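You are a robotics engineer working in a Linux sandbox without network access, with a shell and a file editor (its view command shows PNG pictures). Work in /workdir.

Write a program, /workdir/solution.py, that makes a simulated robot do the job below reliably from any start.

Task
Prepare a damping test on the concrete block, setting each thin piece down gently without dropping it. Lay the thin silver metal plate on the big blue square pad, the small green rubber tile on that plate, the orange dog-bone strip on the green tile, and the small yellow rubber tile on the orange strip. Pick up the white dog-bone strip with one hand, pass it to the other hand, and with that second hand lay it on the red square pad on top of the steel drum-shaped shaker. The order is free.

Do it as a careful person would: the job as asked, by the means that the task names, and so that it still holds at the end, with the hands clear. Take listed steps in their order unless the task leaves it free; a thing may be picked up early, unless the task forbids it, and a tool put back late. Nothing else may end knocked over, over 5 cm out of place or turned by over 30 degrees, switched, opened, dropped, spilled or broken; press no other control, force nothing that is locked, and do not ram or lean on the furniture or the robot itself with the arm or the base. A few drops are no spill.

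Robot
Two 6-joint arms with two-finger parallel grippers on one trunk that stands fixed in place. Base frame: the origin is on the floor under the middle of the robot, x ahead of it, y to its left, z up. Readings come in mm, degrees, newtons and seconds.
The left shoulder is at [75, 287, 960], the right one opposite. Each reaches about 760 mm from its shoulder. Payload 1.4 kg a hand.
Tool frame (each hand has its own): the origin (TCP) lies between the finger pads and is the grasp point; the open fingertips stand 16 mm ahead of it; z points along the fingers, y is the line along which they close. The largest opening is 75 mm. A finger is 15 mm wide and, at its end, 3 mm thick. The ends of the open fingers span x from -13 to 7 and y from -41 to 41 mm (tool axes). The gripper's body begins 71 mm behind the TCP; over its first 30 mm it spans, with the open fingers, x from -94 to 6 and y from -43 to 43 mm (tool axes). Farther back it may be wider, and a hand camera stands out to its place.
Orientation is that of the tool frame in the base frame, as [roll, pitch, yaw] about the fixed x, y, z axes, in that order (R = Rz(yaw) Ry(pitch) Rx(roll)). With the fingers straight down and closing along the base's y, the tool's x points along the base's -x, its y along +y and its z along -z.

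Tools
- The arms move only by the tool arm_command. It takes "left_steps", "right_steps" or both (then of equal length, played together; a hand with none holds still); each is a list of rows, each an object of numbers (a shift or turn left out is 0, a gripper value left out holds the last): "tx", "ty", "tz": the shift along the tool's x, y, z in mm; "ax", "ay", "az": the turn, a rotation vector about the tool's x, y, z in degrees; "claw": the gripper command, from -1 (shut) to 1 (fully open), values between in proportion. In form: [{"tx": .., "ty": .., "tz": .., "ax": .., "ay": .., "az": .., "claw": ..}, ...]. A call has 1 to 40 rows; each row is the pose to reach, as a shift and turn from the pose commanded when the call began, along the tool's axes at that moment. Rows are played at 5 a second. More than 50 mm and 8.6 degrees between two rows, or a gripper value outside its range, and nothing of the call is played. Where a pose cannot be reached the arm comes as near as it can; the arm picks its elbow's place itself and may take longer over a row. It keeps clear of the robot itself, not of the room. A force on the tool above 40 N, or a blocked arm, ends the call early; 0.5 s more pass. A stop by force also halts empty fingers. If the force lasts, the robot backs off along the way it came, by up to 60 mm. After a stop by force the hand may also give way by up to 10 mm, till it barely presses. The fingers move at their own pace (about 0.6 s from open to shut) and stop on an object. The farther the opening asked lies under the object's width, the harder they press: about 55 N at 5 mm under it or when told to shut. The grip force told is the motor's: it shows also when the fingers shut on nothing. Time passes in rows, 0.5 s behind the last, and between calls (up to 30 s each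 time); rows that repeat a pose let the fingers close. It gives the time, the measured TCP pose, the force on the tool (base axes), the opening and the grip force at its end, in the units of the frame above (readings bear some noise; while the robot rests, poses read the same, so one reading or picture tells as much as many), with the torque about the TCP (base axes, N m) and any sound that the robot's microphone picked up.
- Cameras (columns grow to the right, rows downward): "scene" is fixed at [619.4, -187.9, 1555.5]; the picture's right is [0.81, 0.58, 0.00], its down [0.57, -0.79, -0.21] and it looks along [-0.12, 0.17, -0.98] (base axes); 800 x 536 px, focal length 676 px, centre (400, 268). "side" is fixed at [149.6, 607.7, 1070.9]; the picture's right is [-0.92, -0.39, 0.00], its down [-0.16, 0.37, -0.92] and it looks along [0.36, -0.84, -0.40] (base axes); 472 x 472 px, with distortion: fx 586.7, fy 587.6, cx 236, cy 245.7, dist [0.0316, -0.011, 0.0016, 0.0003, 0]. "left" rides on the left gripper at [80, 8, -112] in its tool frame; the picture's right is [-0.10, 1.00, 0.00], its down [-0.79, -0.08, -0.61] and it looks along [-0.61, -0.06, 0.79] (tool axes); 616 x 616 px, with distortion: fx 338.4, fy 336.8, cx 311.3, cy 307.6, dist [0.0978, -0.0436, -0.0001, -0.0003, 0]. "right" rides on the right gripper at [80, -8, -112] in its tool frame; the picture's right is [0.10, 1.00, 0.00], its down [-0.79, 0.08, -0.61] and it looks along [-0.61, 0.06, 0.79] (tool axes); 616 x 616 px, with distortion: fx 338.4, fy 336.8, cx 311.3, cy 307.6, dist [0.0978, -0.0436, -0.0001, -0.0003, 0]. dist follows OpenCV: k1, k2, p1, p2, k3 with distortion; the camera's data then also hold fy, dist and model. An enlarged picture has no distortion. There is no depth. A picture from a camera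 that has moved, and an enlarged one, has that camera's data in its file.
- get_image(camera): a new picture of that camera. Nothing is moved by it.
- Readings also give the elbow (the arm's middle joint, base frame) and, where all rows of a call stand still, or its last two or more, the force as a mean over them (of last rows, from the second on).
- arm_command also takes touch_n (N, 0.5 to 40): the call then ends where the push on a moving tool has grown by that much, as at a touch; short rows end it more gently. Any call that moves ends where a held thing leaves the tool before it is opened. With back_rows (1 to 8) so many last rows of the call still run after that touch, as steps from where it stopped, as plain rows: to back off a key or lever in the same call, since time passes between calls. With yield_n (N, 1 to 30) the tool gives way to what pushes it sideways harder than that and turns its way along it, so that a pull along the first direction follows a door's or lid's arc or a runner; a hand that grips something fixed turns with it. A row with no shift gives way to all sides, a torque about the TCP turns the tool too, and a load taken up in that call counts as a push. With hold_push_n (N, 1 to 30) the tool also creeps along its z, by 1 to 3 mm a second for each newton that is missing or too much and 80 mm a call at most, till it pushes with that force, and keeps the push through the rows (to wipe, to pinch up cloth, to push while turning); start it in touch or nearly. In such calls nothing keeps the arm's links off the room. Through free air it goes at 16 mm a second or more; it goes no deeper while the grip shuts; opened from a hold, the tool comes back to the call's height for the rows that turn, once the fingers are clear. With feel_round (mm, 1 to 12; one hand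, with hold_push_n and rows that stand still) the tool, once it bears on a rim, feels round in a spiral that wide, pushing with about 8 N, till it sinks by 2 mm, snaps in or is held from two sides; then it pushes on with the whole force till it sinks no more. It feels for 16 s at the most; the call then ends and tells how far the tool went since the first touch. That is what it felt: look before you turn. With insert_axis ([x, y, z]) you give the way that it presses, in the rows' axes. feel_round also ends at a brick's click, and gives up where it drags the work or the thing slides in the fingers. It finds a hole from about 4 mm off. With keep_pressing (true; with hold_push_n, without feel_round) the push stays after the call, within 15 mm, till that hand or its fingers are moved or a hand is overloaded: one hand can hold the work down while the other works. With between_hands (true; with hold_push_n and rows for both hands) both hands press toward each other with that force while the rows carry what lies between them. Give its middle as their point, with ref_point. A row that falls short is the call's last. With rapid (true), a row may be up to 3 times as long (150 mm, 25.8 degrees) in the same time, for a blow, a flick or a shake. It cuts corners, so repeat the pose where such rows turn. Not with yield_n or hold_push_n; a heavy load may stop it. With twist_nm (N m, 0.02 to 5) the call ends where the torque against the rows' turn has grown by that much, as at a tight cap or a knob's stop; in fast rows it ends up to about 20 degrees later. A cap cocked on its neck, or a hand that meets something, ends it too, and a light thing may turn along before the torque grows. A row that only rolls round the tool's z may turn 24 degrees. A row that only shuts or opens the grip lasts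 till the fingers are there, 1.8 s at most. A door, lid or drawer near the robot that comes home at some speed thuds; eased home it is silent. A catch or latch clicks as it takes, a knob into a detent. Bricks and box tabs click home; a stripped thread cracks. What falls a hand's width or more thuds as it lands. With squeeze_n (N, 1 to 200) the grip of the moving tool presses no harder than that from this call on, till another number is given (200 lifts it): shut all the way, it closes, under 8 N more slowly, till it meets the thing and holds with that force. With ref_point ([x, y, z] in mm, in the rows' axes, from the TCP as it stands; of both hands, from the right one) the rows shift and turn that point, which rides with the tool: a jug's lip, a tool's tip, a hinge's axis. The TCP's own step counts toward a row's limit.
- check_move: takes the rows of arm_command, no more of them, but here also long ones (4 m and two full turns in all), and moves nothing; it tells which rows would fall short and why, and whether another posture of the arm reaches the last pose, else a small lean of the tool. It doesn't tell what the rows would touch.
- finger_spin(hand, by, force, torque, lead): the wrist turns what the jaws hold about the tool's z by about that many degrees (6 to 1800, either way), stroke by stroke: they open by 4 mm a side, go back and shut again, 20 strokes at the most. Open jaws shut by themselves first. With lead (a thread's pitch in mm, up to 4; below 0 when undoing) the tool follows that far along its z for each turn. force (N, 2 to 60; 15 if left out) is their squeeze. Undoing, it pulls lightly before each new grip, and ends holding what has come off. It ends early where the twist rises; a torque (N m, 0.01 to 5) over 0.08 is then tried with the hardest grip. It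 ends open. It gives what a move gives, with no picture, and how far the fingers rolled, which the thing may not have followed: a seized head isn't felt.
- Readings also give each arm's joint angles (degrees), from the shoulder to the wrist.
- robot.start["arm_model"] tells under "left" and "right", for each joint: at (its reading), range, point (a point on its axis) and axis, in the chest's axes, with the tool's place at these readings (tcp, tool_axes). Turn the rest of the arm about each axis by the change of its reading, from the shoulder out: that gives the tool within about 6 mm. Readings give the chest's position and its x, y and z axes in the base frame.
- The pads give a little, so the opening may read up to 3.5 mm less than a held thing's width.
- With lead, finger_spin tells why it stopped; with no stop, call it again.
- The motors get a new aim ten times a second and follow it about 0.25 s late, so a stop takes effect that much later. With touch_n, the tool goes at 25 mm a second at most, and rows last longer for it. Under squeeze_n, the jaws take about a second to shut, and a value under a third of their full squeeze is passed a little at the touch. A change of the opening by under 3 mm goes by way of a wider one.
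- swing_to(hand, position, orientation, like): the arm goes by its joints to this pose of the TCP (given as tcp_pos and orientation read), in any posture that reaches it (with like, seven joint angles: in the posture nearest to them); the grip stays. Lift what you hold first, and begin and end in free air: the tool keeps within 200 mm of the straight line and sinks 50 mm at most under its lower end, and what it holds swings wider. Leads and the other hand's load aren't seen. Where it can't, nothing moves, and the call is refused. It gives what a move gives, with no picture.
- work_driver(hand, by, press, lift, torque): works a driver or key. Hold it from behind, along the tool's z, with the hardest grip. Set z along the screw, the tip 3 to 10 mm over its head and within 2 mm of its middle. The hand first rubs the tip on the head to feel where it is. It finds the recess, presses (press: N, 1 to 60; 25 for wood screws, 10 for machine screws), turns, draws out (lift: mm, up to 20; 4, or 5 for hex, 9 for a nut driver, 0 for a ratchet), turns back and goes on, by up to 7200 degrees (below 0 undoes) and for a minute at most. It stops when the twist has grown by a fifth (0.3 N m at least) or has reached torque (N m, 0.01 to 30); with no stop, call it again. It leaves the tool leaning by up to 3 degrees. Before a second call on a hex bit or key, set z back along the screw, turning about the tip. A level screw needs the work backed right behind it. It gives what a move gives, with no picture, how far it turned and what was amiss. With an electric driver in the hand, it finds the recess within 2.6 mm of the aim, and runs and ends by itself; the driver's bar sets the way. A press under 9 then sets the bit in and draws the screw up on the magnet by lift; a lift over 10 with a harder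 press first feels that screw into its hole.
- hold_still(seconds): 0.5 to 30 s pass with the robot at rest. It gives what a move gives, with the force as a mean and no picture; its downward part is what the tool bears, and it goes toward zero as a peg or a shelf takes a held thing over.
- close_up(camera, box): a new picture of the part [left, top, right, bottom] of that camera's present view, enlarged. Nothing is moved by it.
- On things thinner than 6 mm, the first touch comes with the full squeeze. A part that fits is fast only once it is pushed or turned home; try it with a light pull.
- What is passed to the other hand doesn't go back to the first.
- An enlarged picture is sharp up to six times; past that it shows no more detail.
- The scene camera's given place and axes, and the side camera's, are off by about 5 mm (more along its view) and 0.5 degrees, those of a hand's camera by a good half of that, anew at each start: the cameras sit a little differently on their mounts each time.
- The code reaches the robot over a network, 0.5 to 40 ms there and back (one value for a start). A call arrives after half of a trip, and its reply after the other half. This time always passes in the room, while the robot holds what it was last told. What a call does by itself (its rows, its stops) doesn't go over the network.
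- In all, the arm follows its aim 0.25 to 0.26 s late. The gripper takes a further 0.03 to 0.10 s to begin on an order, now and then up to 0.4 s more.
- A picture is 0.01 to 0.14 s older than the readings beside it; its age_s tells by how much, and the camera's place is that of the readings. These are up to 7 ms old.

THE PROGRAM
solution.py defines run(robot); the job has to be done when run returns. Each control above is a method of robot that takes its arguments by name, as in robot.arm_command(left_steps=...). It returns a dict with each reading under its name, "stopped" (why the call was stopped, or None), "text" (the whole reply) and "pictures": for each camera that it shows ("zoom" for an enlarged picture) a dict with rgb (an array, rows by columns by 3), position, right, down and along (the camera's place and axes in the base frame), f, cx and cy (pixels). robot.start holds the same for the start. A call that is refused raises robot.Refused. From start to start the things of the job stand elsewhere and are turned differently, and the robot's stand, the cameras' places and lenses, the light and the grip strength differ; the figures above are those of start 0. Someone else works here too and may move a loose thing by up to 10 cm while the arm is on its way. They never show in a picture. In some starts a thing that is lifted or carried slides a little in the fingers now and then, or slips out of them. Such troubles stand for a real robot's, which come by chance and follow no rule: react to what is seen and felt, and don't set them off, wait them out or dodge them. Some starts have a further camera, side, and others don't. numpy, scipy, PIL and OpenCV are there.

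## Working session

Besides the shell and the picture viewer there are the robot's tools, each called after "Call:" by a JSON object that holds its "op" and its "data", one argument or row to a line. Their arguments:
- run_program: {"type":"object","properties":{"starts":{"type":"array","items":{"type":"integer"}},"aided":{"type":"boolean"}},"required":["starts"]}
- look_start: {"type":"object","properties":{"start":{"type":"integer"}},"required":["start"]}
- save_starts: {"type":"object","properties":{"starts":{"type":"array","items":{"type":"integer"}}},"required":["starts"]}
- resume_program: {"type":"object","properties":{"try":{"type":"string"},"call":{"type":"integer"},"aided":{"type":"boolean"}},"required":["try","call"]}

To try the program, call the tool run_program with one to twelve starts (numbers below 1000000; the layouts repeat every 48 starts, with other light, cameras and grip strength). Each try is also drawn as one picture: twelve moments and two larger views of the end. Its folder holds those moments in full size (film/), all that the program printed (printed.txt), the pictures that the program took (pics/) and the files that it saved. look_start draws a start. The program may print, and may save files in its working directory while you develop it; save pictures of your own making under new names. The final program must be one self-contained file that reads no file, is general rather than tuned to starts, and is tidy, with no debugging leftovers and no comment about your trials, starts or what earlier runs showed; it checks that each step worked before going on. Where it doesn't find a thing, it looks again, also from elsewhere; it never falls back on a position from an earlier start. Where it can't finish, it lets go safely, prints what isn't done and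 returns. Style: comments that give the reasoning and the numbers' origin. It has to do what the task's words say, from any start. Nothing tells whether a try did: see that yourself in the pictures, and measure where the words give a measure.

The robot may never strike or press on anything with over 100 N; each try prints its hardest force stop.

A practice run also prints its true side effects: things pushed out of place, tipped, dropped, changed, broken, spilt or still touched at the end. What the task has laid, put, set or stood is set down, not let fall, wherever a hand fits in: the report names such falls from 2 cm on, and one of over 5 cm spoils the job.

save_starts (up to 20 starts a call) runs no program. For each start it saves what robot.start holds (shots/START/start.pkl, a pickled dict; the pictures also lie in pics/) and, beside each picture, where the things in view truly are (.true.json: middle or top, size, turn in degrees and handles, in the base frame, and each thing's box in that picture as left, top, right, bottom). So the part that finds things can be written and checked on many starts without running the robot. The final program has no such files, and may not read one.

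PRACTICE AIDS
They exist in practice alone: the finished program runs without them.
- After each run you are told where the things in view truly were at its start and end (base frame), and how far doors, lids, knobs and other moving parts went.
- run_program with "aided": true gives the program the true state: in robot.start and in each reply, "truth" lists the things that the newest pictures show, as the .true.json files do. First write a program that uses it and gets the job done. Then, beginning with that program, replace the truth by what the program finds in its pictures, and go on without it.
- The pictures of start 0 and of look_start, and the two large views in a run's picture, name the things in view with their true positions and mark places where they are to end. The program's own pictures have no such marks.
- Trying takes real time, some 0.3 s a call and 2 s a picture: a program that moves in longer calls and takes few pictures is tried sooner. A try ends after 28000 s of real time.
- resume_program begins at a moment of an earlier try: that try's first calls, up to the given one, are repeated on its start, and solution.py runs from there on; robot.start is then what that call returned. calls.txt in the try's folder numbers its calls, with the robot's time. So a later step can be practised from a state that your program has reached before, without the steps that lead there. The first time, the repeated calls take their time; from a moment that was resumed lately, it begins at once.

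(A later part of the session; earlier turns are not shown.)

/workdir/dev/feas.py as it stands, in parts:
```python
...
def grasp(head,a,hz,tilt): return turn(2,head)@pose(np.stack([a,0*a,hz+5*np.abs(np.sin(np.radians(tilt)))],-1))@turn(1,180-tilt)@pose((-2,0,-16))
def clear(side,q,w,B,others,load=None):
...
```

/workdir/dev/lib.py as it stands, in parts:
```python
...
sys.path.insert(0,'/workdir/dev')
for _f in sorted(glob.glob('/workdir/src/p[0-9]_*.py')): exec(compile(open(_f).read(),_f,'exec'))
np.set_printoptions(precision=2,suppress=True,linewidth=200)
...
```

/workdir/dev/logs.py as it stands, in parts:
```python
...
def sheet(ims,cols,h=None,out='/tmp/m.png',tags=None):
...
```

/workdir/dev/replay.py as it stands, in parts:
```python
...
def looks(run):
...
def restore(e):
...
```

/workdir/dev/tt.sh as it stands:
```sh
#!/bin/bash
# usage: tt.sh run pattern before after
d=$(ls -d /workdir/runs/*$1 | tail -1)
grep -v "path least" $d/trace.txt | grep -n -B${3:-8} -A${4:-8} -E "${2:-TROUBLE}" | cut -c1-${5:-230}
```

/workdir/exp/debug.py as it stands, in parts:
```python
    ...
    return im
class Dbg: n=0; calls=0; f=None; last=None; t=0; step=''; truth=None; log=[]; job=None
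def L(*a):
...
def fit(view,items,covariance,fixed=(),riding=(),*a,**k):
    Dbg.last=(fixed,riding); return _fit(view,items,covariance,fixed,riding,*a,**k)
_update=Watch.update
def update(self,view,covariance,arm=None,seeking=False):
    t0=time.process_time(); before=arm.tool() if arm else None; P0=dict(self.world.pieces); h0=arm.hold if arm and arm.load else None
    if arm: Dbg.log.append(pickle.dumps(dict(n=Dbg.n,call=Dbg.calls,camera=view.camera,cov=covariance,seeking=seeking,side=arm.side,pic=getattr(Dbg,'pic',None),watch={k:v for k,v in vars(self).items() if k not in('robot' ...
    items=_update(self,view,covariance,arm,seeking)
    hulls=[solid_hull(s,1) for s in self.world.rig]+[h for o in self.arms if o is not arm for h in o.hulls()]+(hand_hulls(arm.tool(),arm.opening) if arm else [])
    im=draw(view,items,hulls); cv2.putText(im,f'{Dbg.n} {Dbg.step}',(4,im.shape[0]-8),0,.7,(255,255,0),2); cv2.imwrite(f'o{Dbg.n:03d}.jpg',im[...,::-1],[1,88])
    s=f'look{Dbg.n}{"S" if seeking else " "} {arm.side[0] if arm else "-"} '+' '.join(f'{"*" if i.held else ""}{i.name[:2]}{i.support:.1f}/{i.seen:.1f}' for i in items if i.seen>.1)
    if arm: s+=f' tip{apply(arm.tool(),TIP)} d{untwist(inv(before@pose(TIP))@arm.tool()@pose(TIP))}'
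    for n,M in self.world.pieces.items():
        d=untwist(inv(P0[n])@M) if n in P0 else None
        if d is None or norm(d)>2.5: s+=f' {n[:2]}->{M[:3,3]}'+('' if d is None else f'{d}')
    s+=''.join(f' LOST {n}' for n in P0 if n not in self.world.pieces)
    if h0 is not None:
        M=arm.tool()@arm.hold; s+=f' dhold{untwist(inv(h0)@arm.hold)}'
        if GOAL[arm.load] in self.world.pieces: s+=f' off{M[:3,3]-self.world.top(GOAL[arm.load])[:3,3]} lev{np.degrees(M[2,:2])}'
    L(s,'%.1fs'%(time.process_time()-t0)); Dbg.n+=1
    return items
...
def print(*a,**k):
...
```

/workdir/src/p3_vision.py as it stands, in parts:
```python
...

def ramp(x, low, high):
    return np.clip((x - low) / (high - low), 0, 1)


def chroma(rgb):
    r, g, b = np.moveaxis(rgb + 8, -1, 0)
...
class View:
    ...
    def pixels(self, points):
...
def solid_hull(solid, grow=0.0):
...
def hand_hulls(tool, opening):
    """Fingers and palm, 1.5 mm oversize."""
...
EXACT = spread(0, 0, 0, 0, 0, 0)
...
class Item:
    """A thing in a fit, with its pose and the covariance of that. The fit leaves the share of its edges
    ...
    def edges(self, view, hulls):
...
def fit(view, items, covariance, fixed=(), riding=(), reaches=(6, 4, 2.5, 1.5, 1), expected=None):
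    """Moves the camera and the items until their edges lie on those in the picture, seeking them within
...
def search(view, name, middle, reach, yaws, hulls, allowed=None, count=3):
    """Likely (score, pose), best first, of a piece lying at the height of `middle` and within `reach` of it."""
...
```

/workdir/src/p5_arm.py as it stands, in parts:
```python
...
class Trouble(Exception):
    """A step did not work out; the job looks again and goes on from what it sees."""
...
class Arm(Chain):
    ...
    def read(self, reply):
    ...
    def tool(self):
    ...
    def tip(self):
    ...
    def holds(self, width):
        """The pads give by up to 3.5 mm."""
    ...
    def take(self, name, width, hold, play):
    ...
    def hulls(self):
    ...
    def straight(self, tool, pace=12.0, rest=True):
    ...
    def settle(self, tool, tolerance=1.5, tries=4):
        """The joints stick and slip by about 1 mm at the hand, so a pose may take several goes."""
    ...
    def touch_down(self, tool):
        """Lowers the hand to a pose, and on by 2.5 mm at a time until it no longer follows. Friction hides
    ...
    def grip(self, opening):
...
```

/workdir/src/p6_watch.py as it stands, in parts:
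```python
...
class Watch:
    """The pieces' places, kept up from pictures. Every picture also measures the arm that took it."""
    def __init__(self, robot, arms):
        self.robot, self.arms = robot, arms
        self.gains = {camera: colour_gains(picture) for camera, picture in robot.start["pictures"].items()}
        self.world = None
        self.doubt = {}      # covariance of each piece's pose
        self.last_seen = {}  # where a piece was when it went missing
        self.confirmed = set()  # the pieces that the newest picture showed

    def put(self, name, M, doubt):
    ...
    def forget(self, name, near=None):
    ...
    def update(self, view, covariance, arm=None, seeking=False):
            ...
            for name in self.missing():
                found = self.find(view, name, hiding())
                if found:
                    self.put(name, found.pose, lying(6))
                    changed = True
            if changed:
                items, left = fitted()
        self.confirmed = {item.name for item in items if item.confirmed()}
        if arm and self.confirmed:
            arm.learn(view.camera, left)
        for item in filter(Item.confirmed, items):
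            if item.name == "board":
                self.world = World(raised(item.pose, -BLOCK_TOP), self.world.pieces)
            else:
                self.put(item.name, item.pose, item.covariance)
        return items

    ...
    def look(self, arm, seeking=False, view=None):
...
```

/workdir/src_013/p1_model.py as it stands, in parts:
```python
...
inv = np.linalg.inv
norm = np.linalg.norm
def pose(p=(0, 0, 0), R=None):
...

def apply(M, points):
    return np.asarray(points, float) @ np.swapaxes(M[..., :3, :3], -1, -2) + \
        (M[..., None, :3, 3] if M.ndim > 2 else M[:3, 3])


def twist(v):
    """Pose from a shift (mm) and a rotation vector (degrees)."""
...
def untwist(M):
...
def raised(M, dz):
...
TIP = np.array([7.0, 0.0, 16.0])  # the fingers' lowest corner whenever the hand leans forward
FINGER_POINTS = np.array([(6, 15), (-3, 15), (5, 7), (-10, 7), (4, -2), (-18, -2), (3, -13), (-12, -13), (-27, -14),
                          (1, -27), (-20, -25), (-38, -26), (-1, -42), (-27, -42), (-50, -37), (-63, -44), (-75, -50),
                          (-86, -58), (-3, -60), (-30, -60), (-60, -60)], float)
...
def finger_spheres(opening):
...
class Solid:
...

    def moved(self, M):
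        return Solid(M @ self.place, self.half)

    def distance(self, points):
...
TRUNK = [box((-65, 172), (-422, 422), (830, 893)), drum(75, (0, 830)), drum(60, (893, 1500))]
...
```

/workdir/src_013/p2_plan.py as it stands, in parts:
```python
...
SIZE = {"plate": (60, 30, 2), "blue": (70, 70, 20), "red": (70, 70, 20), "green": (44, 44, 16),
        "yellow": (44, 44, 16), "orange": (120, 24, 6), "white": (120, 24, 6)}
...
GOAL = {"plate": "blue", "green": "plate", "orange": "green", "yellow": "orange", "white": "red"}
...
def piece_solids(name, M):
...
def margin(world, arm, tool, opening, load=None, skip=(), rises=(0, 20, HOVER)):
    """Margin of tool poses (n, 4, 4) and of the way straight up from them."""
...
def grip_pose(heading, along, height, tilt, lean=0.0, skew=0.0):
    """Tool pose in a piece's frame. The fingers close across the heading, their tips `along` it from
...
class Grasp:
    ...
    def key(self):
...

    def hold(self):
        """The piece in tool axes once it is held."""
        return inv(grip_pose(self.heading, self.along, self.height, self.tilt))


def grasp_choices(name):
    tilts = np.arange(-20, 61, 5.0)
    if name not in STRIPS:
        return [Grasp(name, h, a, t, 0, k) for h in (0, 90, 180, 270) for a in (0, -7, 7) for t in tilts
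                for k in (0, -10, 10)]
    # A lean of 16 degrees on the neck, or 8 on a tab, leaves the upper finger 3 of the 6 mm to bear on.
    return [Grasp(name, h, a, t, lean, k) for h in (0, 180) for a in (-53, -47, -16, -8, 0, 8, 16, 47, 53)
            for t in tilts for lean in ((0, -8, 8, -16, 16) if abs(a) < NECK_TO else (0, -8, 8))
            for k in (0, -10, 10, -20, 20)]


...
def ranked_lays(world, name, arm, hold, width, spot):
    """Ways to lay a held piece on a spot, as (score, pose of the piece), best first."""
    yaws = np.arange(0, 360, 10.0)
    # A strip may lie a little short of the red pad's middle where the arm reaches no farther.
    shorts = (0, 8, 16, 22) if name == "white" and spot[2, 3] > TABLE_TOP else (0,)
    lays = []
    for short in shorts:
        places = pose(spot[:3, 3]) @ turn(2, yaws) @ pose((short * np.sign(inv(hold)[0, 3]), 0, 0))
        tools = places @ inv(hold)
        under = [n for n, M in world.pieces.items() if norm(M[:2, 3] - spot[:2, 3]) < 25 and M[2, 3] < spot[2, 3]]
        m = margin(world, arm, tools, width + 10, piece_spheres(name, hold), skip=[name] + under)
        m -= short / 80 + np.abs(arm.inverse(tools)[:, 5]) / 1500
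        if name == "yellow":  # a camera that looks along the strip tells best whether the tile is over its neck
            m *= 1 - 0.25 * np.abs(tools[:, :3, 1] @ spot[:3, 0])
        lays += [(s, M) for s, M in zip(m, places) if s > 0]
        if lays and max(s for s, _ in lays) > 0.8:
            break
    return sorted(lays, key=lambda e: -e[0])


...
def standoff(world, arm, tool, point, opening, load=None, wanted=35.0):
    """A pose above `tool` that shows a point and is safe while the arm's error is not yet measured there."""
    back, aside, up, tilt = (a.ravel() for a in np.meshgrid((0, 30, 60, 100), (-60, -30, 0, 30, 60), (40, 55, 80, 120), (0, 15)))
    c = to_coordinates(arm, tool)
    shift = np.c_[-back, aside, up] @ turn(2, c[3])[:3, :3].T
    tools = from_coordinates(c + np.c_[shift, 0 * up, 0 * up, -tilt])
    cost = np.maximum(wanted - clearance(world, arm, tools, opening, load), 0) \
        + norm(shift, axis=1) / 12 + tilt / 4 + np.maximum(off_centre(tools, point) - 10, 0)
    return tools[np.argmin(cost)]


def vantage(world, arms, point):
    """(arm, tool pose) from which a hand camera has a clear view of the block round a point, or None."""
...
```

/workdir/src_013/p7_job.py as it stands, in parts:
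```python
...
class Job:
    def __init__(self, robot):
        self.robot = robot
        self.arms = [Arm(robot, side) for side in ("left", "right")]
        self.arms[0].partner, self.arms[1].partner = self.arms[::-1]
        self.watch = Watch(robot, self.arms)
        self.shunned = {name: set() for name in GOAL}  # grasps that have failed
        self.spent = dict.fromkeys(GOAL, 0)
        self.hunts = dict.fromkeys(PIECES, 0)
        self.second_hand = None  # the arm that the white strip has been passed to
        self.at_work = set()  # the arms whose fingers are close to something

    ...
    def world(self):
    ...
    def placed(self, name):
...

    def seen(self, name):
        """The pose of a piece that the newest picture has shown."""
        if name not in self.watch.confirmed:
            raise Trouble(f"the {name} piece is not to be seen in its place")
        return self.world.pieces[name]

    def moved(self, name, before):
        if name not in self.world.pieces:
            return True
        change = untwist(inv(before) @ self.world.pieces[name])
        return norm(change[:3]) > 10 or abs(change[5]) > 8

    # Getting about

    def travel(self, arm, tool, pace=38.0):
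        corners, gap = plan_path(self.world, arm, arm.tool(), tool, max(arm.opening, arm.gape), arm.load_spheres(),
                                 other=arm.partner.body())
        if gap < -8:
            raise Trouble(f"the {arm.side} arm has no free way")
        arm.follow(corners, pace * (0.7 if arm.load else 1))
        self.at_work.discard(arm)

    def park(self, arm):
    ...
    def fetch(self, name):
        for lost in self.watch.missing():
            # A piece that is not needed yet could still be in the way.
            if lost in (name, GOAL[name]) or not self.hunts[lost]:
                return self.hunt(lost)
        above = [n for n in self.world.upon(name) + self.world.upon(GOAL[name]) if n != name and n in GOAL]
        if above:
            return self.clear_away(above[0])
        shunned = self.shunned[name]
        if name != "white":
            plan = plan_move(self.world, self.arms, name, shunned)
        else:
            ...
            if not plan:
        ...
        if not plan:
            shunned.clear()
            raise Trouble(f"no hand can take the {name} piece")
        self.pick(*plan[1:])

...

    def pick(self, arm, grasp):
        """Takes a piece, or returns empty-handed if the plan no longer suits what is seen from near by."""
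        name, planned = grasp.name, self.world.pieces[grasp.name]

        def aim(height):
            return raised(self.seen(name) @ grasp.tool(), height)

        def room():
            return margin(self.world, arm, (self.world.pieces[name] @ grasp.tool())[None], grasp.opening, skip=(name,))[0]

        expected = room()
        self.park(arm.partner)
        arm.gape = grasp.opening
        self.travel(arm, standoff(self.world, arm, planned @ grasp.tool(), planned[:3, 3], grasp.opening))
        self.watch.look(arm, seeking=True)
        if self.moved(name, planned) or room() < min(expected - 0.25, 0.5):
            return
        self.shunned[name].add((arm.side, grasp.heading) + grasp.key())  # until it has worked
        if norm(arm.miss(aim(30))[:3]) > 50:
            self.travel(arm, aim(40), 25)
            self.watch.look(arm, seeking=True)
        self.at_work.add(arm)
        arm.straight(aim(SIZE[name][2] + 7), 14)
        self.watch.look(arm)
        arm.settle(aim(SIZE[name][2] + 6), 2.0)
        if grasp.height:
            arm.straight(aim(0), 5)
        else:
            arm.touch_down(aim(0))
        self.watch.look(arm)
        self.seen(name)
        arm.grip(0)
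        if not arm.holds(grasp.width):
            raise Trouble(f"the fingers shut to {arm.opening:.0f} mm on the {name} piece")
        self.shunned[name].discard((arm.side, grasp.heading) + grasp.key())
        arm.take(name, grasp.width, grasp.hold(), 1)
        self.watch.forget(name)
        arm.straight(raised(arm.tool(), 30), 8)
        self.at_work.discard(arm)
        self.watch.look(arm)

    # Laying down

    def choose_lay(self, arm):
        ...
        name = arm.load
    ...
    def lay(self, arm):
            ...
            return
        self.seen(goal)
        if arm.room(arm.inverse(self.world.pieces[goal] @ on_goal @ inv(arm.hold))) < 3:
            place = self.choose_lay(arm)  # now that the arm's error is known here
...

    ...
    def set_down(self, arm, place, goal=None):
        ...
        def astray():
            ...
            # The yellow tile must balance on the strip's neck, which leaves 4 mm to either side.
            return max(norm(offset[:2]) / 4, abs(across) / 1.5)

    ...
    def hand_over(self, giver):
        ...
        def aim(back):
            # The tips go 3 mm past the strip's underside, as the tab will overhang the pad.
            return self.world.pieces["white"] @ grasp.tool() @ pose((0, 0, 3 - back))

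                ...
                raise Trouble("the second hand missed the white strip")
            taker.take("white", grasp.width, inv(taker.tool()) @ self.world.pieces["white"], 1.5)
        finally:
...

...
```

```bash
cd /workdir; dev/tt.sh 012_start10 look13 6 10; python3 dev/ov.py 3 420 0 012_start10:12-14
```

```text
32-[ 29  78.8]   move l len434 miss[-1.1  0.4 -1.3][-0.2  0.4  0.1] F[ 0.9  0.1 -0.2] w39.6
33-[ 30  78.8] look11S r *wh0.9/0.8 tip[444.2 224.8 797.3] d[-0. -0. -0.  0.  0.  0.] dhold[ 3.3 -0.3  2.8 -0.4  0.5 -0.2] off[-136.5 -116.7 -104.3] lev[ 0.3 -1.3] 0.5s
34-[ 30  78.8] == lay white right
35-[ 31  84.8]   move r len401 miss[ 0.3 -0.6  0.4][ 0.2  0.5 -0.1] F[-10.  -14.6   2.6] w22.8
36-[ 32  84.8] look12S r re0.9/0.3 *wh0.3/0.7 tip[521.5 341.  926.7] d[ 4.9  1.6 -6.6 -0.   1.3 -0.7] dhold[ 0.  0.  0. -0. -0.  0.] off[-10.9 -12.5  23.1] lev[-1.8 -0.9] 0.9s
37-[ 33  88.3]   move r len20 miss[ 0.3 -0.7 -4.2][-0.   0.4 -0.1] F[ 1.2  2.6 -0.5] w22.8
38:[ 34  88.3] look13  r *wh0.7/0.1 tip[526.9 347.1 904.3] d[ 0. -0.  0. -0.  0. -0.] dhold[ 0.  0.  0. -0. -0.  0.] off[-4.6 -7.4  1.9] lev[-0.5 -0.3] 0.5s
39-[ 35  90.5]   move r len3 miss[-0.3 -0.2 -1.8][-0.   0.4 -0.2] F[ -8.4 -12.7   2.5] w22.8
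40-[ 36  92.3]   move r len2 miss[-0.3  0.4 -1.6][-0.1  0.3  0. ] F[3.5 4.7 0.7] w22.8
41-[ 37  94.1]   move r len2 miss[ 1.8 -1.   0.8][0.2 0.  0. ] F[-6.  -9.7  2. ] w22.8
42-[ 38  96.0]   move r len6 miss[-1.3  1.6  1.9][-0.1  0.   0. ] F[ 0.2 -1.9  1.4] w22.8
43-[ 40  97.7]   touch r borne True calls3 miss[0.1 0.7 1.6] F[-3.  -5.6  2.2]
44-[ 41  97.7] look14  r  tip[526.3 348.5 902.7] d[ 0.  0.  0. -0. -0.  0.] dhold[ 0.  0.  0. -0. -0.  0.] off[-5.2 -6.   1. ] lev[ 0.2 -0.1] 0.3s
45-[ 42  99.2]   grip r 34 -> 34.2 0.0N moved[-0.1  0.1 -2.2]
46-[ 43 101.9]   move r len40 miss[ 0.  -0.4 -6.8][-0.   0.5 -0.1] F[-2.5 -3.1 -0.8] w34.2
47-[ 44 101.9] look15S r re0.9/0.3 wh0.5/0.3 tip[526.1 346.1 932.3] d[ 0.2 -1.2 -1.3  0.2  0.3 -0. ] wh->[567.  392.5 906. ][ 6.  -1.2 -0.  -0.  -0.   0.7] 0.6s
48-[ 44 101.9] == pick  plate left {'heading': 180.0, 'along': 0.0, 'tilt': -5.0, 'lean': 0.0, 'skew': 0.0}
```

View /tmp/m.png

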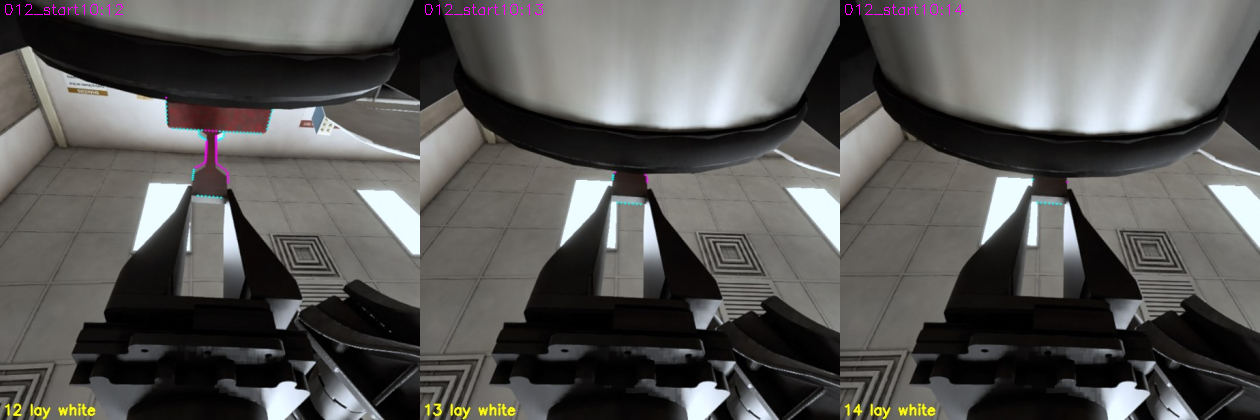

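```bash
cd /workdir; grep -E "look" runs/013_start9/trace.txt | sed -n '28,36p' | cut -c1-130; python3 - <<'E'
import glob,re,collections
G={'plate':'bl','green':'pl','orange':'gr','yellow':'or','white':'re'}
g=collections.defaultdict(list)
for d in sorted(glob.glob('/workdir/runs/01[23]*')):
    step=''
    for l in open(d+'/trace.txt'):
        if '== ' in l: step=l.split('== ')[1].split()[:2]
        if 'look' in l and step and step[0]=='lay' and '*' in l:
            v={m[0]:(float(m[1]),float(m[2])) for m in re.findall(r' (\w\w)(\d\.\d)/(\d\.\d)',l)}
            x=v.get(G[step[1]],(0,0))
            if x[0]<.5 and x[1]>.15: g[step[1]].append((d[-11:],re.search(r'look\w+',l)[0],x))
for k,v in g.items(): print(k,v)
E
```

```text
[ 79 159.3] look27  l ye1.0/0.7 or1.0/0.2 bo0.8/0.2 *gr1.0/0.6 tip[420.1 138.6 582.8] d[-0.7  0.  -0.1  0.  -0.  -0.1] dhold[ 1.8 
[ 81 165.3] look28S l bl1.0/0.6 ye0.9/1.0 or1.0/0.5 bo0.9/0.3 *gr1.0/0.6 tip[407.  -44.6 602.4] d[2.8 0.1 1.4 0.  0.4 0.1] dhold[-
[ 83 168.4] look29S l bl1.0/0.6 ye0.9/1.0 or1.0/0.5 bo0.9/0.4 *gr1.0/0.6 tip[408.8 -45.1 603.9] d[-0.4  0.3  0.  -0.   0.  -0. ] d
[ 85 171.4] look30S l bl1.0/0.6 ye1.0/1.0 or1.0/0.5 bo0.9/0.3 *gr1.0/0.6 tip[406.1 -44.2 604.5] d[-0.3  0.2 -0.1 -0.  -0.  -0.1] d
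[ 87 174.3] look31S l bl1.0/0.6 ye0.9/1.0 or1.0/0.5 pl0.7/0.1 bo0.9/0.4 *gr1.0/0.6 tip[408.7 -46.3 607.1] d[ 0.6 -0.   0.2 -0.   0
[ 89 177.1] look32S l bl1.0/0.6 ye0.9/1.0 or1.0/0.5 bo0.9/0.3 *gr1.0/0.6 tip[408.5 -45.8 604.8] d[-0.2  0.  -0.1  0.  -0.  -0. ] d
[ 91 180.2] look33S l bl1.0/0.6 ye1.0/1.0 or1.0/0.5 bo0.9/0.4 *gr1.0/0.6 tip[409.  -46.3 604.6] d[-0.4 -0.  -0.3  0.  -0.  -0. ] d
[ 93 183.1] look34S l bl1.0/0.6 ye0.9/1.0 or1.0/0.5 bo0.9/0.3 *gr1.0/0.6 tip[408.1 -46.  605.5] d[ 0.7 -0.6 -0.   0.   0.1  0.1] d
[ 95 186.2] look35S l bl1.0/0.6 ye0.9/1.0 or1.0/0.5 pl0.6/0.1 bo0.9/0.4 *gr1.0/0.6 tip[409.5 -47.  605.8] d[ 0.   0.1  0.1 -0.   0
```

```bash
cd /workdir; cat > dev/ed.py <<'E'
def sub(f,a,b,n=1):
    s=open(f).read(); assert s.count(a)>=1,(f,a)
    if n==1: assert s.count(a)==1,(f,a,s.count(a))
    open(f,'w').write(s.replace(a,b))
def between(f,a,b,new):
    s=open(f).read(); i=s.index(a); j=s.index(b,i) if b else len(s)
    open(f,'w').write(s[:i]+new+s[j:])
M,V,A,W,J,P=['/workdir/src/'+x for x in('p1_model.py','p3_vision.py','p5_arm.py','p6_watch.py','p7_job.py','p2_plan.py')]
D='/workdir/exp/debug.py'
E
python3 - <<'E'
import sys; sys.path.insert(0,'dev')
from ed import *
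sub(W,'''        self.confirmed = set()  # the pieces that the newest picture showed
''','''        self.confirmed, self.refuted = set(), set()  # the pieces that the newest picture did and did not bear out
''')
sub(W,'''        if arm and self.confirmed:
''','''        self.refuted = {item.name for item in items if item.seen > 0.3 and item.support < 0.25}
        if arm and self.confirmed:
''')
sub(J,'''        self.shunned = {name: set() for name in GOAL}  # grasps that have failed
''','''        self.failures = {name: [] for name in GOAL}  # the grasps that have failed, and where the piece lay
''')
between(J,'    def seen(self','    def moved(','''    def pile(self, name):
        """A piece and those that it has been laid on."""
        return {name} | (self.pile(GOAL[name]) if name in GOAL and self.placed(name) else set())

    def seen(self, name):
        """The pose of a piece that the newest picture has shown, or of one that lies hidden on such."""
        if name in self.watch.refuted or not self.pile(name) & self.watch.confirmed:
            raise Trouble(f"the {name} piece is not to be seen in its place")
        return self.world.pieces[name]

''')
sub(J,'''        shunned = self.shunned[name]
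''','''        shunned = {key for place, key in self.failures[name] if not self.moved(name, place)}
''')
sub(J,'''            shunned.clear()
''','''            self.failures[name].clear()
''')
between(J,'    def pick(self','    # Laying down','''    def pick(self, arm, grasp):
        """Takes a piece, or returns empty-handed if the plan no longer suits what is seen from near by."""
        name, planned = grasp.name, self.world.pieces[grasp.name]

        def aim(height):
            return raised(self.seen(name) @ grasp.tool(), height)

        def room():
            return margin(self.world, arm, (self.world.pieces[name] @ grasp.tool())[None], grasp.opening, skip=(name,))[0]

        expected = room()
        self.park(arm.partner)
        arm.gape = grasp.opening
        self.travel(arm, standoff(self.world, arm, planned @ grasp.tool(), planned[:3, 3], grasp.opening, self.doubts(name)))
        self.watch.look(arm, seeking=True)
        if self.moved(name, planned) or room() < min(expected - 0.25, 0.5):
            return
        self.failures[name].append((planned, (arm.side, grasp.heading) + grasp.key()))  # until it has worked
        if norm(arm.miss(aim(30))[:3]) > 50:
            self.travel(arm, aim(40), 25)
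            self.watch.look(arm, seeking=True)
        self.at_work.add(arm)
        for attempt in range(3):
            arm.straight(aim(SIZE[name][2] + 7), 14)
            self.watch.look(arm)
            arm.settle(aim(SIZE[name][2] + 6), 2.0)
            if grasp.height:
                arm.straight(aim(0), 5)
            else:
                arm.touch_down(aim(0))  # it goes on pressing, so that the tips stay on the block as they close
            self.watch.look(arm)
            miss = arm.tip() - apply(aim(0), TIP)
            if norm(miss[:2]) < 5 and miss[2] < 3.5:
                break
        lies = self.seen(name)
        arm.grip(0)
        if not arm.holds(grasp.width):
            raise Trouble(f"the fingers shut to {arm.opening:.0f} mm on the {name} piece")
        self.failures[name].pop()
        arm.take(name, grasp.width, squared(inv(arm.tool()) @ lies), 0.7)
        self.watch.forget(name)
        arm.straight(raised(arm.tool(), 30), 8)
        self.at_work.discard(arm)
        self.watch.look(arm)

''')
sub(J,'''    # Getting about
''','''    def doubts(self, name):
        """0 while all goes well; then a new number for each step, to seed another point of view."""
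        return self.spent[name] * (self.setbacks > 0)

    # Getting about
''')
E
grep -n "standoff" src/*.py
```

```text
src/p2_plan.py:394:def standoff(world, arm, tool, point, opening, load=None, wanted=35.0):
src/p7_job.py:164:        self.travel(arm, standoff(self.world, arm, planned @ grasp.tool(), planned[:3, 3], grasp.opening, self.doubts(name)))
src/p7_job.py:237:        self.travel(arm, standoff(self.world, arm, raised(place @ inv(arm.hold), -10), place[:3, 3], arm.width,
```

```bash
cd /workdir; python3 - <<'E'
import sys; sys.path.insert(0,'dev')
from ed import *
between(J,'    def doubts(','    # Getting about','')
sub(J,', grasp.opening, self.doubts(name)))',', grasp.opening))')
sub(J,'squared(inv(arm.tool()) @ lies), 0.7)','grasp.hold(inv(lies) @ arm.tool()), 0.7)')
sub(J,'''taker.take("white", grasp.width, inv(taker.tool()) @ self.world.pieces["white"], 1.5)''','''taker.take("white", grasp.width, grasp.hold(inv(self.world.pieces["white"]) @ taker.tool()), 1)''')
between(P,'    def hold(self):','def grasp_choices','''    def hold(self, reached=None):
        """The piece in tool axes once it is held; by the plan, or by the tool pose that was reached."""
        square = grip_pose(self.heading, self.along, self.height, self.tilt)
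        miss = np.zeros(3) if reached is None else apply(inv(square) @ reached, TIP) - TIP
        return inv(square @ pose(miss * (1, 0, 1)))


''')
sub(P,'''    return tools[np.argmin(cost)]


def vantage''','''    cost += 12 * (norm(tools[:, :3, 3] - arm.tool()[:3, 3], axis=1) < 25)  # a second look is taken from elsewhere
    return tools[np.argmin(cost)]


def vantage''')
sub(P,'''        if name == "yellow":  # a camera''','''        if name == "white" and "red" in under:  # a finger close beside the pad would push it as it opens
            tips = apply(tools, finger_spheres(width + 10)[::len(FINGER_POINTS), :3])
            m -= 0.15 * ramp(piece_solids("red", world.pieces["red"])[0].distance(tips).min(1), 8, 3)
        if name == "yellow":  # a camera''')
sub(V,'''def ramp(x, low, high):
    return np.clip((x - low) / (high - low), 0, 1)


''','')
sub(M,'''def apply(M, points):''','''def ramp(x, low, high):
    return np.clip((x - low) / (high - low), 0, 1)


def apply(M, points):''')
sub(J,'''            # The tips go 3 mm past the strip's underside, as the tab will overhang the pad.
            return self.world.pieces["white"] @ grasp.tool() @ pose((0, 0, 3 - back))''','''            # The tips may go a little past the strip's underside, as the tab will overhang the pad.
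            return self.world.pieces["white"] @ grasp.tool() @ pose((0, 0, 1.5 - back))''')
sub(J,'''            self.watch.look(arm)
            arm.settle(aim(5), 1.2, 3)
            borne = arm.touch_down(aim(0))
''','''            self.watch.look(arm)
            if goal in self.watch.refuted:
                raise Trouble(f"the {goal} piece is gone from its place")
            arm.settle(aim(5), 1.2, 3)
            borne = arm.touch_down(aim(0))
            arm.relax()
''')
sub(J,'''            return max(norm(offset[:2]) / 4, abs(across) / 1.5)''','''            return max(norm(offset[:2]) / 4, abs(across) / 1.5, offset[2] / 4)''')
# a refuted goal is forgotten, so that it is looked for
sub(J,'''        self.seen(goal)
        if arm.room''','''        if goal in self.watch.refuted:
            return self.watch.forget(goal)
        self.seen(goal)
        if arm.room''')
# debug
sub(D,'''    items=_update(self,view,covariance,arm,seeking)
''','''    Dbg.held=None; items=_update(self,view,covariance,arm,seeking)
    if Dbg.held is not None: Dbg.held.pose=arm.tool()@Dbg.held.rel; items=items+[Dbg.held]
''')
sub(D,'''{"*" if i.held else ""}''','''{"*" if i is Dbg.held else ""}''')
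sub(D,'''_update=Watch.update
''','''_cl=Watch.check_load
def check_load(self,view,arm,hulls):
    Dbg.fits=[]; _cl(self,view,arm,hulls); b=max(Dbg.fits,key=lambda i:i.quality); b.rel=inv(arm.tool())@b.pose; Dbg.held=b; Dbg.nfit=(len(Dbg.fits),Dbg.fits.index(b)); Dbg.fits=[]
Watch.check_load=check_load
_update=Watch.update
''')
sub(D,'''    Dbg.last=(fixed,riding); return''','''    Dbg.fits.append(items[0]); return''')
sub(D,'class Dbg: n=0;','class Dbg: fits=[]; held=None; n=0;')
sub(D,'''s+=f' dhold{untwist(inv(h0)@arm.hold)}\'''','''s+=f' dhold{untwist(inv(h0)@arm.hold)}'+(f' fits{Dbg.nfit}' if Dbg.nfit[0]>1 else '')''')
sub(D,'''_grip=Arm.grip''','''_relax=Arm.relax
def relax(self):
    t=self.tip(); _relax(self); L(f'  relax {self.side[0]} by{self.tip()-t} lag{self.lag.mean(0)*10}')
Arm.relax=relax
_grip=Arm.grip''')
E
cat dev/lib.py; sed -n 1,12p dev/ov.py
```

```text
import glob,sys
import os; os.environ["OMP_NUM_THREADS"]=os.environ["OPENBLAS_NUM_THREADS"]="1"
sys.path.insert(0,'/workdir/dev')
for _f in sorted(glob.glob('/workdir/src/p[0-9]_*.py')): exec(compile(open(_f).read(),_f,'exec'))
np.set_printoptions(precision=2,suppress=True,linewidth=200)
exec(open('/workdir/dev/viz.py').read())
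from logs import *
import pickle,time
LAY=pickle.load(open('/workdir/dev/layouts.pkl','rb'))
cv2.setNumThreads(1)
import sys,cv2,glob; sys.path.insert(0,'/workdir/dev')
from logs import sheet
# usage: ov.py COLS HEIGHT CROP(0/1) run:n,n,n ...
ims=[];tags=[]
for a in sys.argv[4:]:
    r,ns=a.split(':'); d=sorted(glob.glob(f'/workdir/runs/*{r}'))[-1]
    for n in ns.split(','):
        for k in (range(int(n.split('-')[0]),int(n.split('-')[1])+1) if '-' in n else [int(n)]):
            im=cv2.imread(f'{d}/o{k:03d}.jpg')[...,::-1]
            if sys.argv[3]=='1' and im.shape[0]==616: im=im[30:410,118:498]
            ims.append(im); tags.append(f'{r}:{k}')
sheet(ims,int(sys.argv[1]),int(sys.argv[2]),tags=tags)
```

```bash
cd /workdir/dev; cat > t_load.py <<'E'
from replay import *
rng=np.random.default_rng(int(sys.argv[1]))
import collections
res=collections.defaultdict(list); t=[]
for r in sys.argv[2:]:
    for n,e in looks(r).items():
        if not e['arms'][e['side']]['load'] or (not e['seeking'] and rng.random()<.6): continue
        w,arm,v=restore(e); hulls=[solid_hull(s,1) for s in w.world.rig+TRUNK]+[h for o in w.arms if o is not arm for h in o.hulls()]
        h0=arm.hold; t0=time.time(); w.check_load(v,arm,hulls); t.append(time.time()-t0); h1,d1=arm.hold,arm.hold_doubt
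        it=Item(arm.load,arm.tool()@h1,EXACT); fit(copy.copy(v),[it],EXACT,hulls+hand_hulls(arm.tool(),arm.opening),reaches=(1.5,))
        d=untwist(inv(h0)@h1)
        if it.support<.7 or norm(d[:3])>4: print(r,n,arm.load,'sup %.2f seen %.2f'%(it.support,it.seen),d.round(1))
        for k in range(2):
            s=rng.normal(size=3)*(5,4,9); arm.hold=pose(TIP)@twist((s[0],0,s[1],0,s[2],0))@inv(pose(TIP))@h1; arm.hold_doubt=d1
            w.check_load(v,arm,hulls); x=untwist(inv(h1)@arm.hold); res[arm.load].append((norm(x[:3]),norm(x[3:])))
            if norm(x[:3])>5 or norm(x[3:])>5: print('   bad',r,n,arm.load,s.round(0),x.round(1))
print('time',np.mean(t),np.max(t))
for k,x in res.items(): print(k,len(x),np.percentile(x,[50,90,100],axis=0).T.round(1).tolist())
E
(python3 t_load.py 1 013_start2 013_start15 013_start8 > /tmp/a.txt & python3 t_load.py 2 013_start13 012_start10 013_start5 > /tmp/b.txt; wait); cat /tmp/a.txt /tmp/b.txt
```

```text
   bad 013_start2 7 white [  4.   1. -12.] [-5.3  0.  -0.1 -0.2 -2.2  0.2]
013_start2 11 white sup 1.00 seen 0.65 [ 1.4 -0.1 -7.8  0.4 -7.7  0.1]
013_start2 12 white sup 0.72 seen 0.76 [  3.3   0.  -10.8   0.1 -19.   -0. ]
   bad 013_start2 12 white [-1. -2.  5.] [-4.9 -0.  -4.4  0.4  3.8  0. ]
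   bad 013_start2 12 white [ 0. -1. -7.] [-7.6  0.   4.1  0.1  5.9  0.1]
   bad 013_start2 14 white [-1.  5.  9.] [-11.4   0.   -7.3   0.3  -5.8   0.1]
   bad 013_start2 14 white [-14.  -8.  -2.] [-3.5  0.1  8.7  0.3  0.6 -0. ]
   bad 013_start2 20 plate [ 1.  1. 19.] [-2.7 -0.  -4.  -0.2 14.2 -0.2]
   bad 013_start2 20 plate [-6. -2. 18.] [-3.5 -0.2 -3.1 -0.8 13.8 -0.5]
   bad 013_start2 29 green [ 4. -4.  8.] [ 0.   1.3 -2.3  9.2  0.   0. ]
   bad 013_start2 31 green [ 4. -7.  2.] [-0.   5.4  4.6  4.1 -0.1  0.1]
   bad 013_start15 6 white [ 9. -0. -6.] [ 5.9 -0.1  0.2 -0.   1.9  0.2]
   bad 013_start15 11 white [  8.  -6. -22.] [-8.6  0.  -0.7 -0.1  8.2  0. ]
   bad 013_start15 11 white [ 3. 10. -9.] [  1.4  -0.    0.7   0.1 -12.7   0.2]
   bad 013_start15 12 white [-3. -1.  5.] [11.9  0.   5.9 -0.3  6.9  0. ]
   bad 013_start15 20 plate [ 7. -0. -0.] [ 5.  -0.  -1.3  0.  -4.6  0.2]
   bad 013_start15 27 green [-5. -2. 15.] [ 0.  -0.2 -4.8 12.2  0.1 -0.1]
   bad 013_start15 35 orange [3. 8. 2.] [  1.5   0.1 -14.    0.2  12.6  -0. ]
   bad 013_start15 36 orange [-8.  3. -5.] [  6.9   0.1 -16.2  -0.1  13.5  -0. ]
013_start15 37 orange sup 0.52 seen 0.46 [ -4.1  -0.  -14.2  -0.1  18.9  -0. ]
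   bad 013_start15 37 orange [3. 5. 4.] [ 6.9  0.1  2.3 -0.2 -1.9  0. ]
013_start15 38 orange sup 0.99 seen 0.24 [ -4.7  -0.1 -14.2  -0.1  18.8  -0. ]
   bad 013_start15 38 orange [-6. -3.  1.] [ 6.2  0.1  2.   0.  -1.4  0. ]
   bad 013_start15 38 orange [-8.  1. -4.] [10.2  0.1  5.   0.2 -4.2  0. ]
013_start15 44 yellow sup 0.67 seen 0.51 [-0.1 -0.  -0.  -0.1 -0.1 -0.2]
   bad 013_start15 44 yellow [  5. -11.   0.] [-10.9  -0.1   1.9  -0.    2.4   0.2]
   bad 013_start15 45 yellow [-5.  7. 18.] [ 5.5 -0.1 -0.9  0.  -1.2  0.3]
   bad 013_start8 11 white [ -3.  -1. -11.] [-2.3 -0.1 -4.9  0.3 -6.1  0.1]
   bad 013_start8 11 white [-2. -1. -3.] [-5.5 -0.3 -0.5 -0.1  0.2  0.3]
   bad 013_start8 12 white [ 0. -1.  7.] [  5.3  -0.2 -14.8   0.3  -9.1   0.1]
   bad 013_start8 12 white [-2. -1. -6.] [-0.2 -0.1 -9.6  0.3 -9.1  0.1]
   bad 013_start8 20 plate [-6. -3.  3.] [-3.5 -0.  -0.7 -0.2 -6.2  0.3]
   bad 013_start8 20 plate [  2.  -2. -18.] [-0.7  0.   3.7 -0.1 18.2 -0. ]
   bad 013_start8 28 green [-8.  2. -3.] [ 4.1 -0.1 -3.3  0.1 -2.8  0.1]
013_start8 35 orange sup 0.66 seen 0.59 [-3.1 -0.6 -2.8  0.2  1.3  3.4]
   bad 013_start8 35 orange [ 2. -1. -8.] [-4.3  0.3  0.7  0.6  6.1  0.4]
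   bad 013_start8 35 orange [ 3. -7. -9.] [-4.4  0.3  1.4  0.5  5.   0.5]
013_start8 43 yellow sup 0.95 seen 0.62 [ 1.9  0.1 -5.2  0.5  0.2 -0.4]
time 0.304797853742327 2.023561477661133
white 24 [[4.9, 12.2, 15.7], [2.1, 8.8, 12.7]]
plate 12 [[2.9, 4.8, 5.2], [2.1, 14.1, 18.2]]
green 14 [[2.7, 5.1, 7.0], [1.6, 7.7, 12.2]]
orange 20 [[3.0, 11.6, 17.6], [1.6, 6.8, 13.5]]
yellow 14 [[1.3, 5.2, 11.1], [0.6, 1.2, 2.4]]
   bad 013_start13 7 white [ -3.  -2. -22.] [ 1.7 -0.2 -2.6 -0.3  7.1 -0.3]
   bad 013_start13 11 white [ 4.  1. -5.] [-4.7 -0.  -5.3  0.2  2.   0.1]
   bad 013_start13 11 white [ 5. -1. -3.] [ 4.7 -0.1 -5.1 -0.   1.5  0.2]
   bad 013_start13 20 plate [  4.   8. -15.] [ 0.3 -6.8 -2.6 -1.7  0.   0.4]
   bad 013_start13 30 green [-4. -4. -5.] [-0.1 -0.2  3.4 -6.6  0.  -0.1]
   bad 012_start10 6 white [-4.  7.  3.] [  2.5   0.  -35.    0.  -31.4   0.1]
012_start10 7 white sup 1.00 seen 0.16 [  7.   -0.4 -25.4  -0.5 -32.1   0.3]
   bad 012_start10 7 white [ 4. -0. -7.] [ 3.9 -0.2  0.8  0.2  6.8 -0. ]
012_start10 12 white sup 0.24 seen 0.83 [ 0.  0.  0. -0. -0.  0.]
   bad 012_start10 12 white [-4. -3. -7.] [-19.2  -0.4  34.    0.3 -39.9  -0.3]
012_start10 13 white sup 0.66 seen 0.12 [ 0.  0.  0. -0. -0.  0.]
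   bad 012_start10 13 white [-1.  2.  8.] [ 1.5  0.1 -6.3 -0.   8.2  0.1]
   bad 012_start10 13 white [ 3. 10.  3.] [10.2  0.1 -5.  -0.   2.9  0. ]
   bad 012_start10 14 white [ 9. -4.  9.] [ -3.3   0.2 -18.   -0.    8.7   0.1]
   bad 012_start10 14 white [ -5.   1. -18.] [ -2.9  -0.2  21.1   0.1 -17.7  -0.2]
   bad 012_start10 19 plate [-1. -4. 15.] [  2.    0.1  -1.1  -0.5 -12.   -0.5]
   bad 012_start10 21 plate [-3. -5. -5.] [ 0.2 -0.1  4.  -0.2  6.9  0.2]
   bad 012_start10 21 plate [-0.  3. 12.] [  1.    0.1  -3.2   0.4 -11.   -0.3]
   bad 012_start10 42 orange [-11.   3.  -2.] [ 7.8 -0.5 -6.   0.1 -2.7 -0.4]
   bad 013_start5 8 white [-9.  2. -5.] [  4.4   0.2 -19.9   0.5  25.7   0.3]
   bad 013_start5 8 white [ 5. -3. 12.] [ -7.1   0.2 -11.9   0.3  13.3   0.1]
   bad 013_start5 15 white [-7.  9.  7.] [-6.4 -0.3 -2.  -0.1  0.7  0.4]
   bad 013_start5 29 green [ 5. -2.  6.] [  1.4   0.   -2.8   0.  -10.3   0.1]
   bad 013_start5 30 green [ 1.  3. -8.] [-1.4  0.1 -1.6 -0.   5.2 -0.3]
   bad 013_start5 31 green [-9. -1.  7.] [  0.9   0.1  -3.3   0.1 -10.1  -0.1]
   bad 013_start5 38 orange [ -7.   2. -12.] [  4.8  -0.    2.6   0.3 -11.5   0.1]
   bad 013_start5 38 orange [-2. -4. -4.] [ 0.1  0.2  5.   0.2 -5.3  0.2]
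   bad 013_start5 45 yellow [-1.  3. -6.] [ 0.  -3.8  1.2 -5.9  0.1  0. ]
   bad 013_start5 45 yellow [  7.   2. -12.] [-0.   0.7  3.2 -9.   0.4  0.3]
   bad 013_start5 46 yellow [ -2.  -8. -10.] [ 0.  -0.8  3.3 -9.8 -0.3 -0.1]
time 0.22342043969689346 2.2523441314697266
white 26 [[3.8, 20.9, 39.0], [2.3, 21.7, 39.9]]
plate 10 [[0.9, 4.3, 7.3], [1.3, 11.1, 12.1]]
green 14 [[1.3, 3.3, 3.4], [1.6, 9.0, 10.3]]
orange 20 [[2.3, 5.0, 9.8], [0.6, 4.5, 11.6]]
yellow 12 [[3.3, 4.0, 4.5], [0.9, 8.7, 9.8]]
```

```bash
cd /workdir; python3 - <<'E'
import sys; sys.path.insert(0,'dev')
from replay import *
ims=[];tags=[]
for r,ns in (('013_start2',(10,11,12)),('013_start15',(35,36,37)),('013_start8',(11,35)),):
    E=looks(r)
    for n in ns:
        w,arm,v=restore(E[n]); 
        im=np.clip(v.rgb,0,255).astype(np.uint8)[170:370,208:408]; im=cv2.resize(im,None,fx=3,fy=3,interpolation=cv2.INTER_CUBIC)
        M=arm.tool()@arm.hold if arm.load else w.world.pieces['white']
        it=Item(arm.load or 'white',M,EXACT); P,T,W,lit=it.edges(v,hand_hulls(arm.tool(),arm.opening))
        for p in P: cv2.circle(im,tuple((((v.pixels(p)-(208,170))+.5)*3-.5).round().astype(int)),1,(0,255,255),-1)
        ims.append(im); tags.append(f'{r}:{n}')
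sheet(ims,4,400,tags=tags)
E
```

```text
(no output)
```

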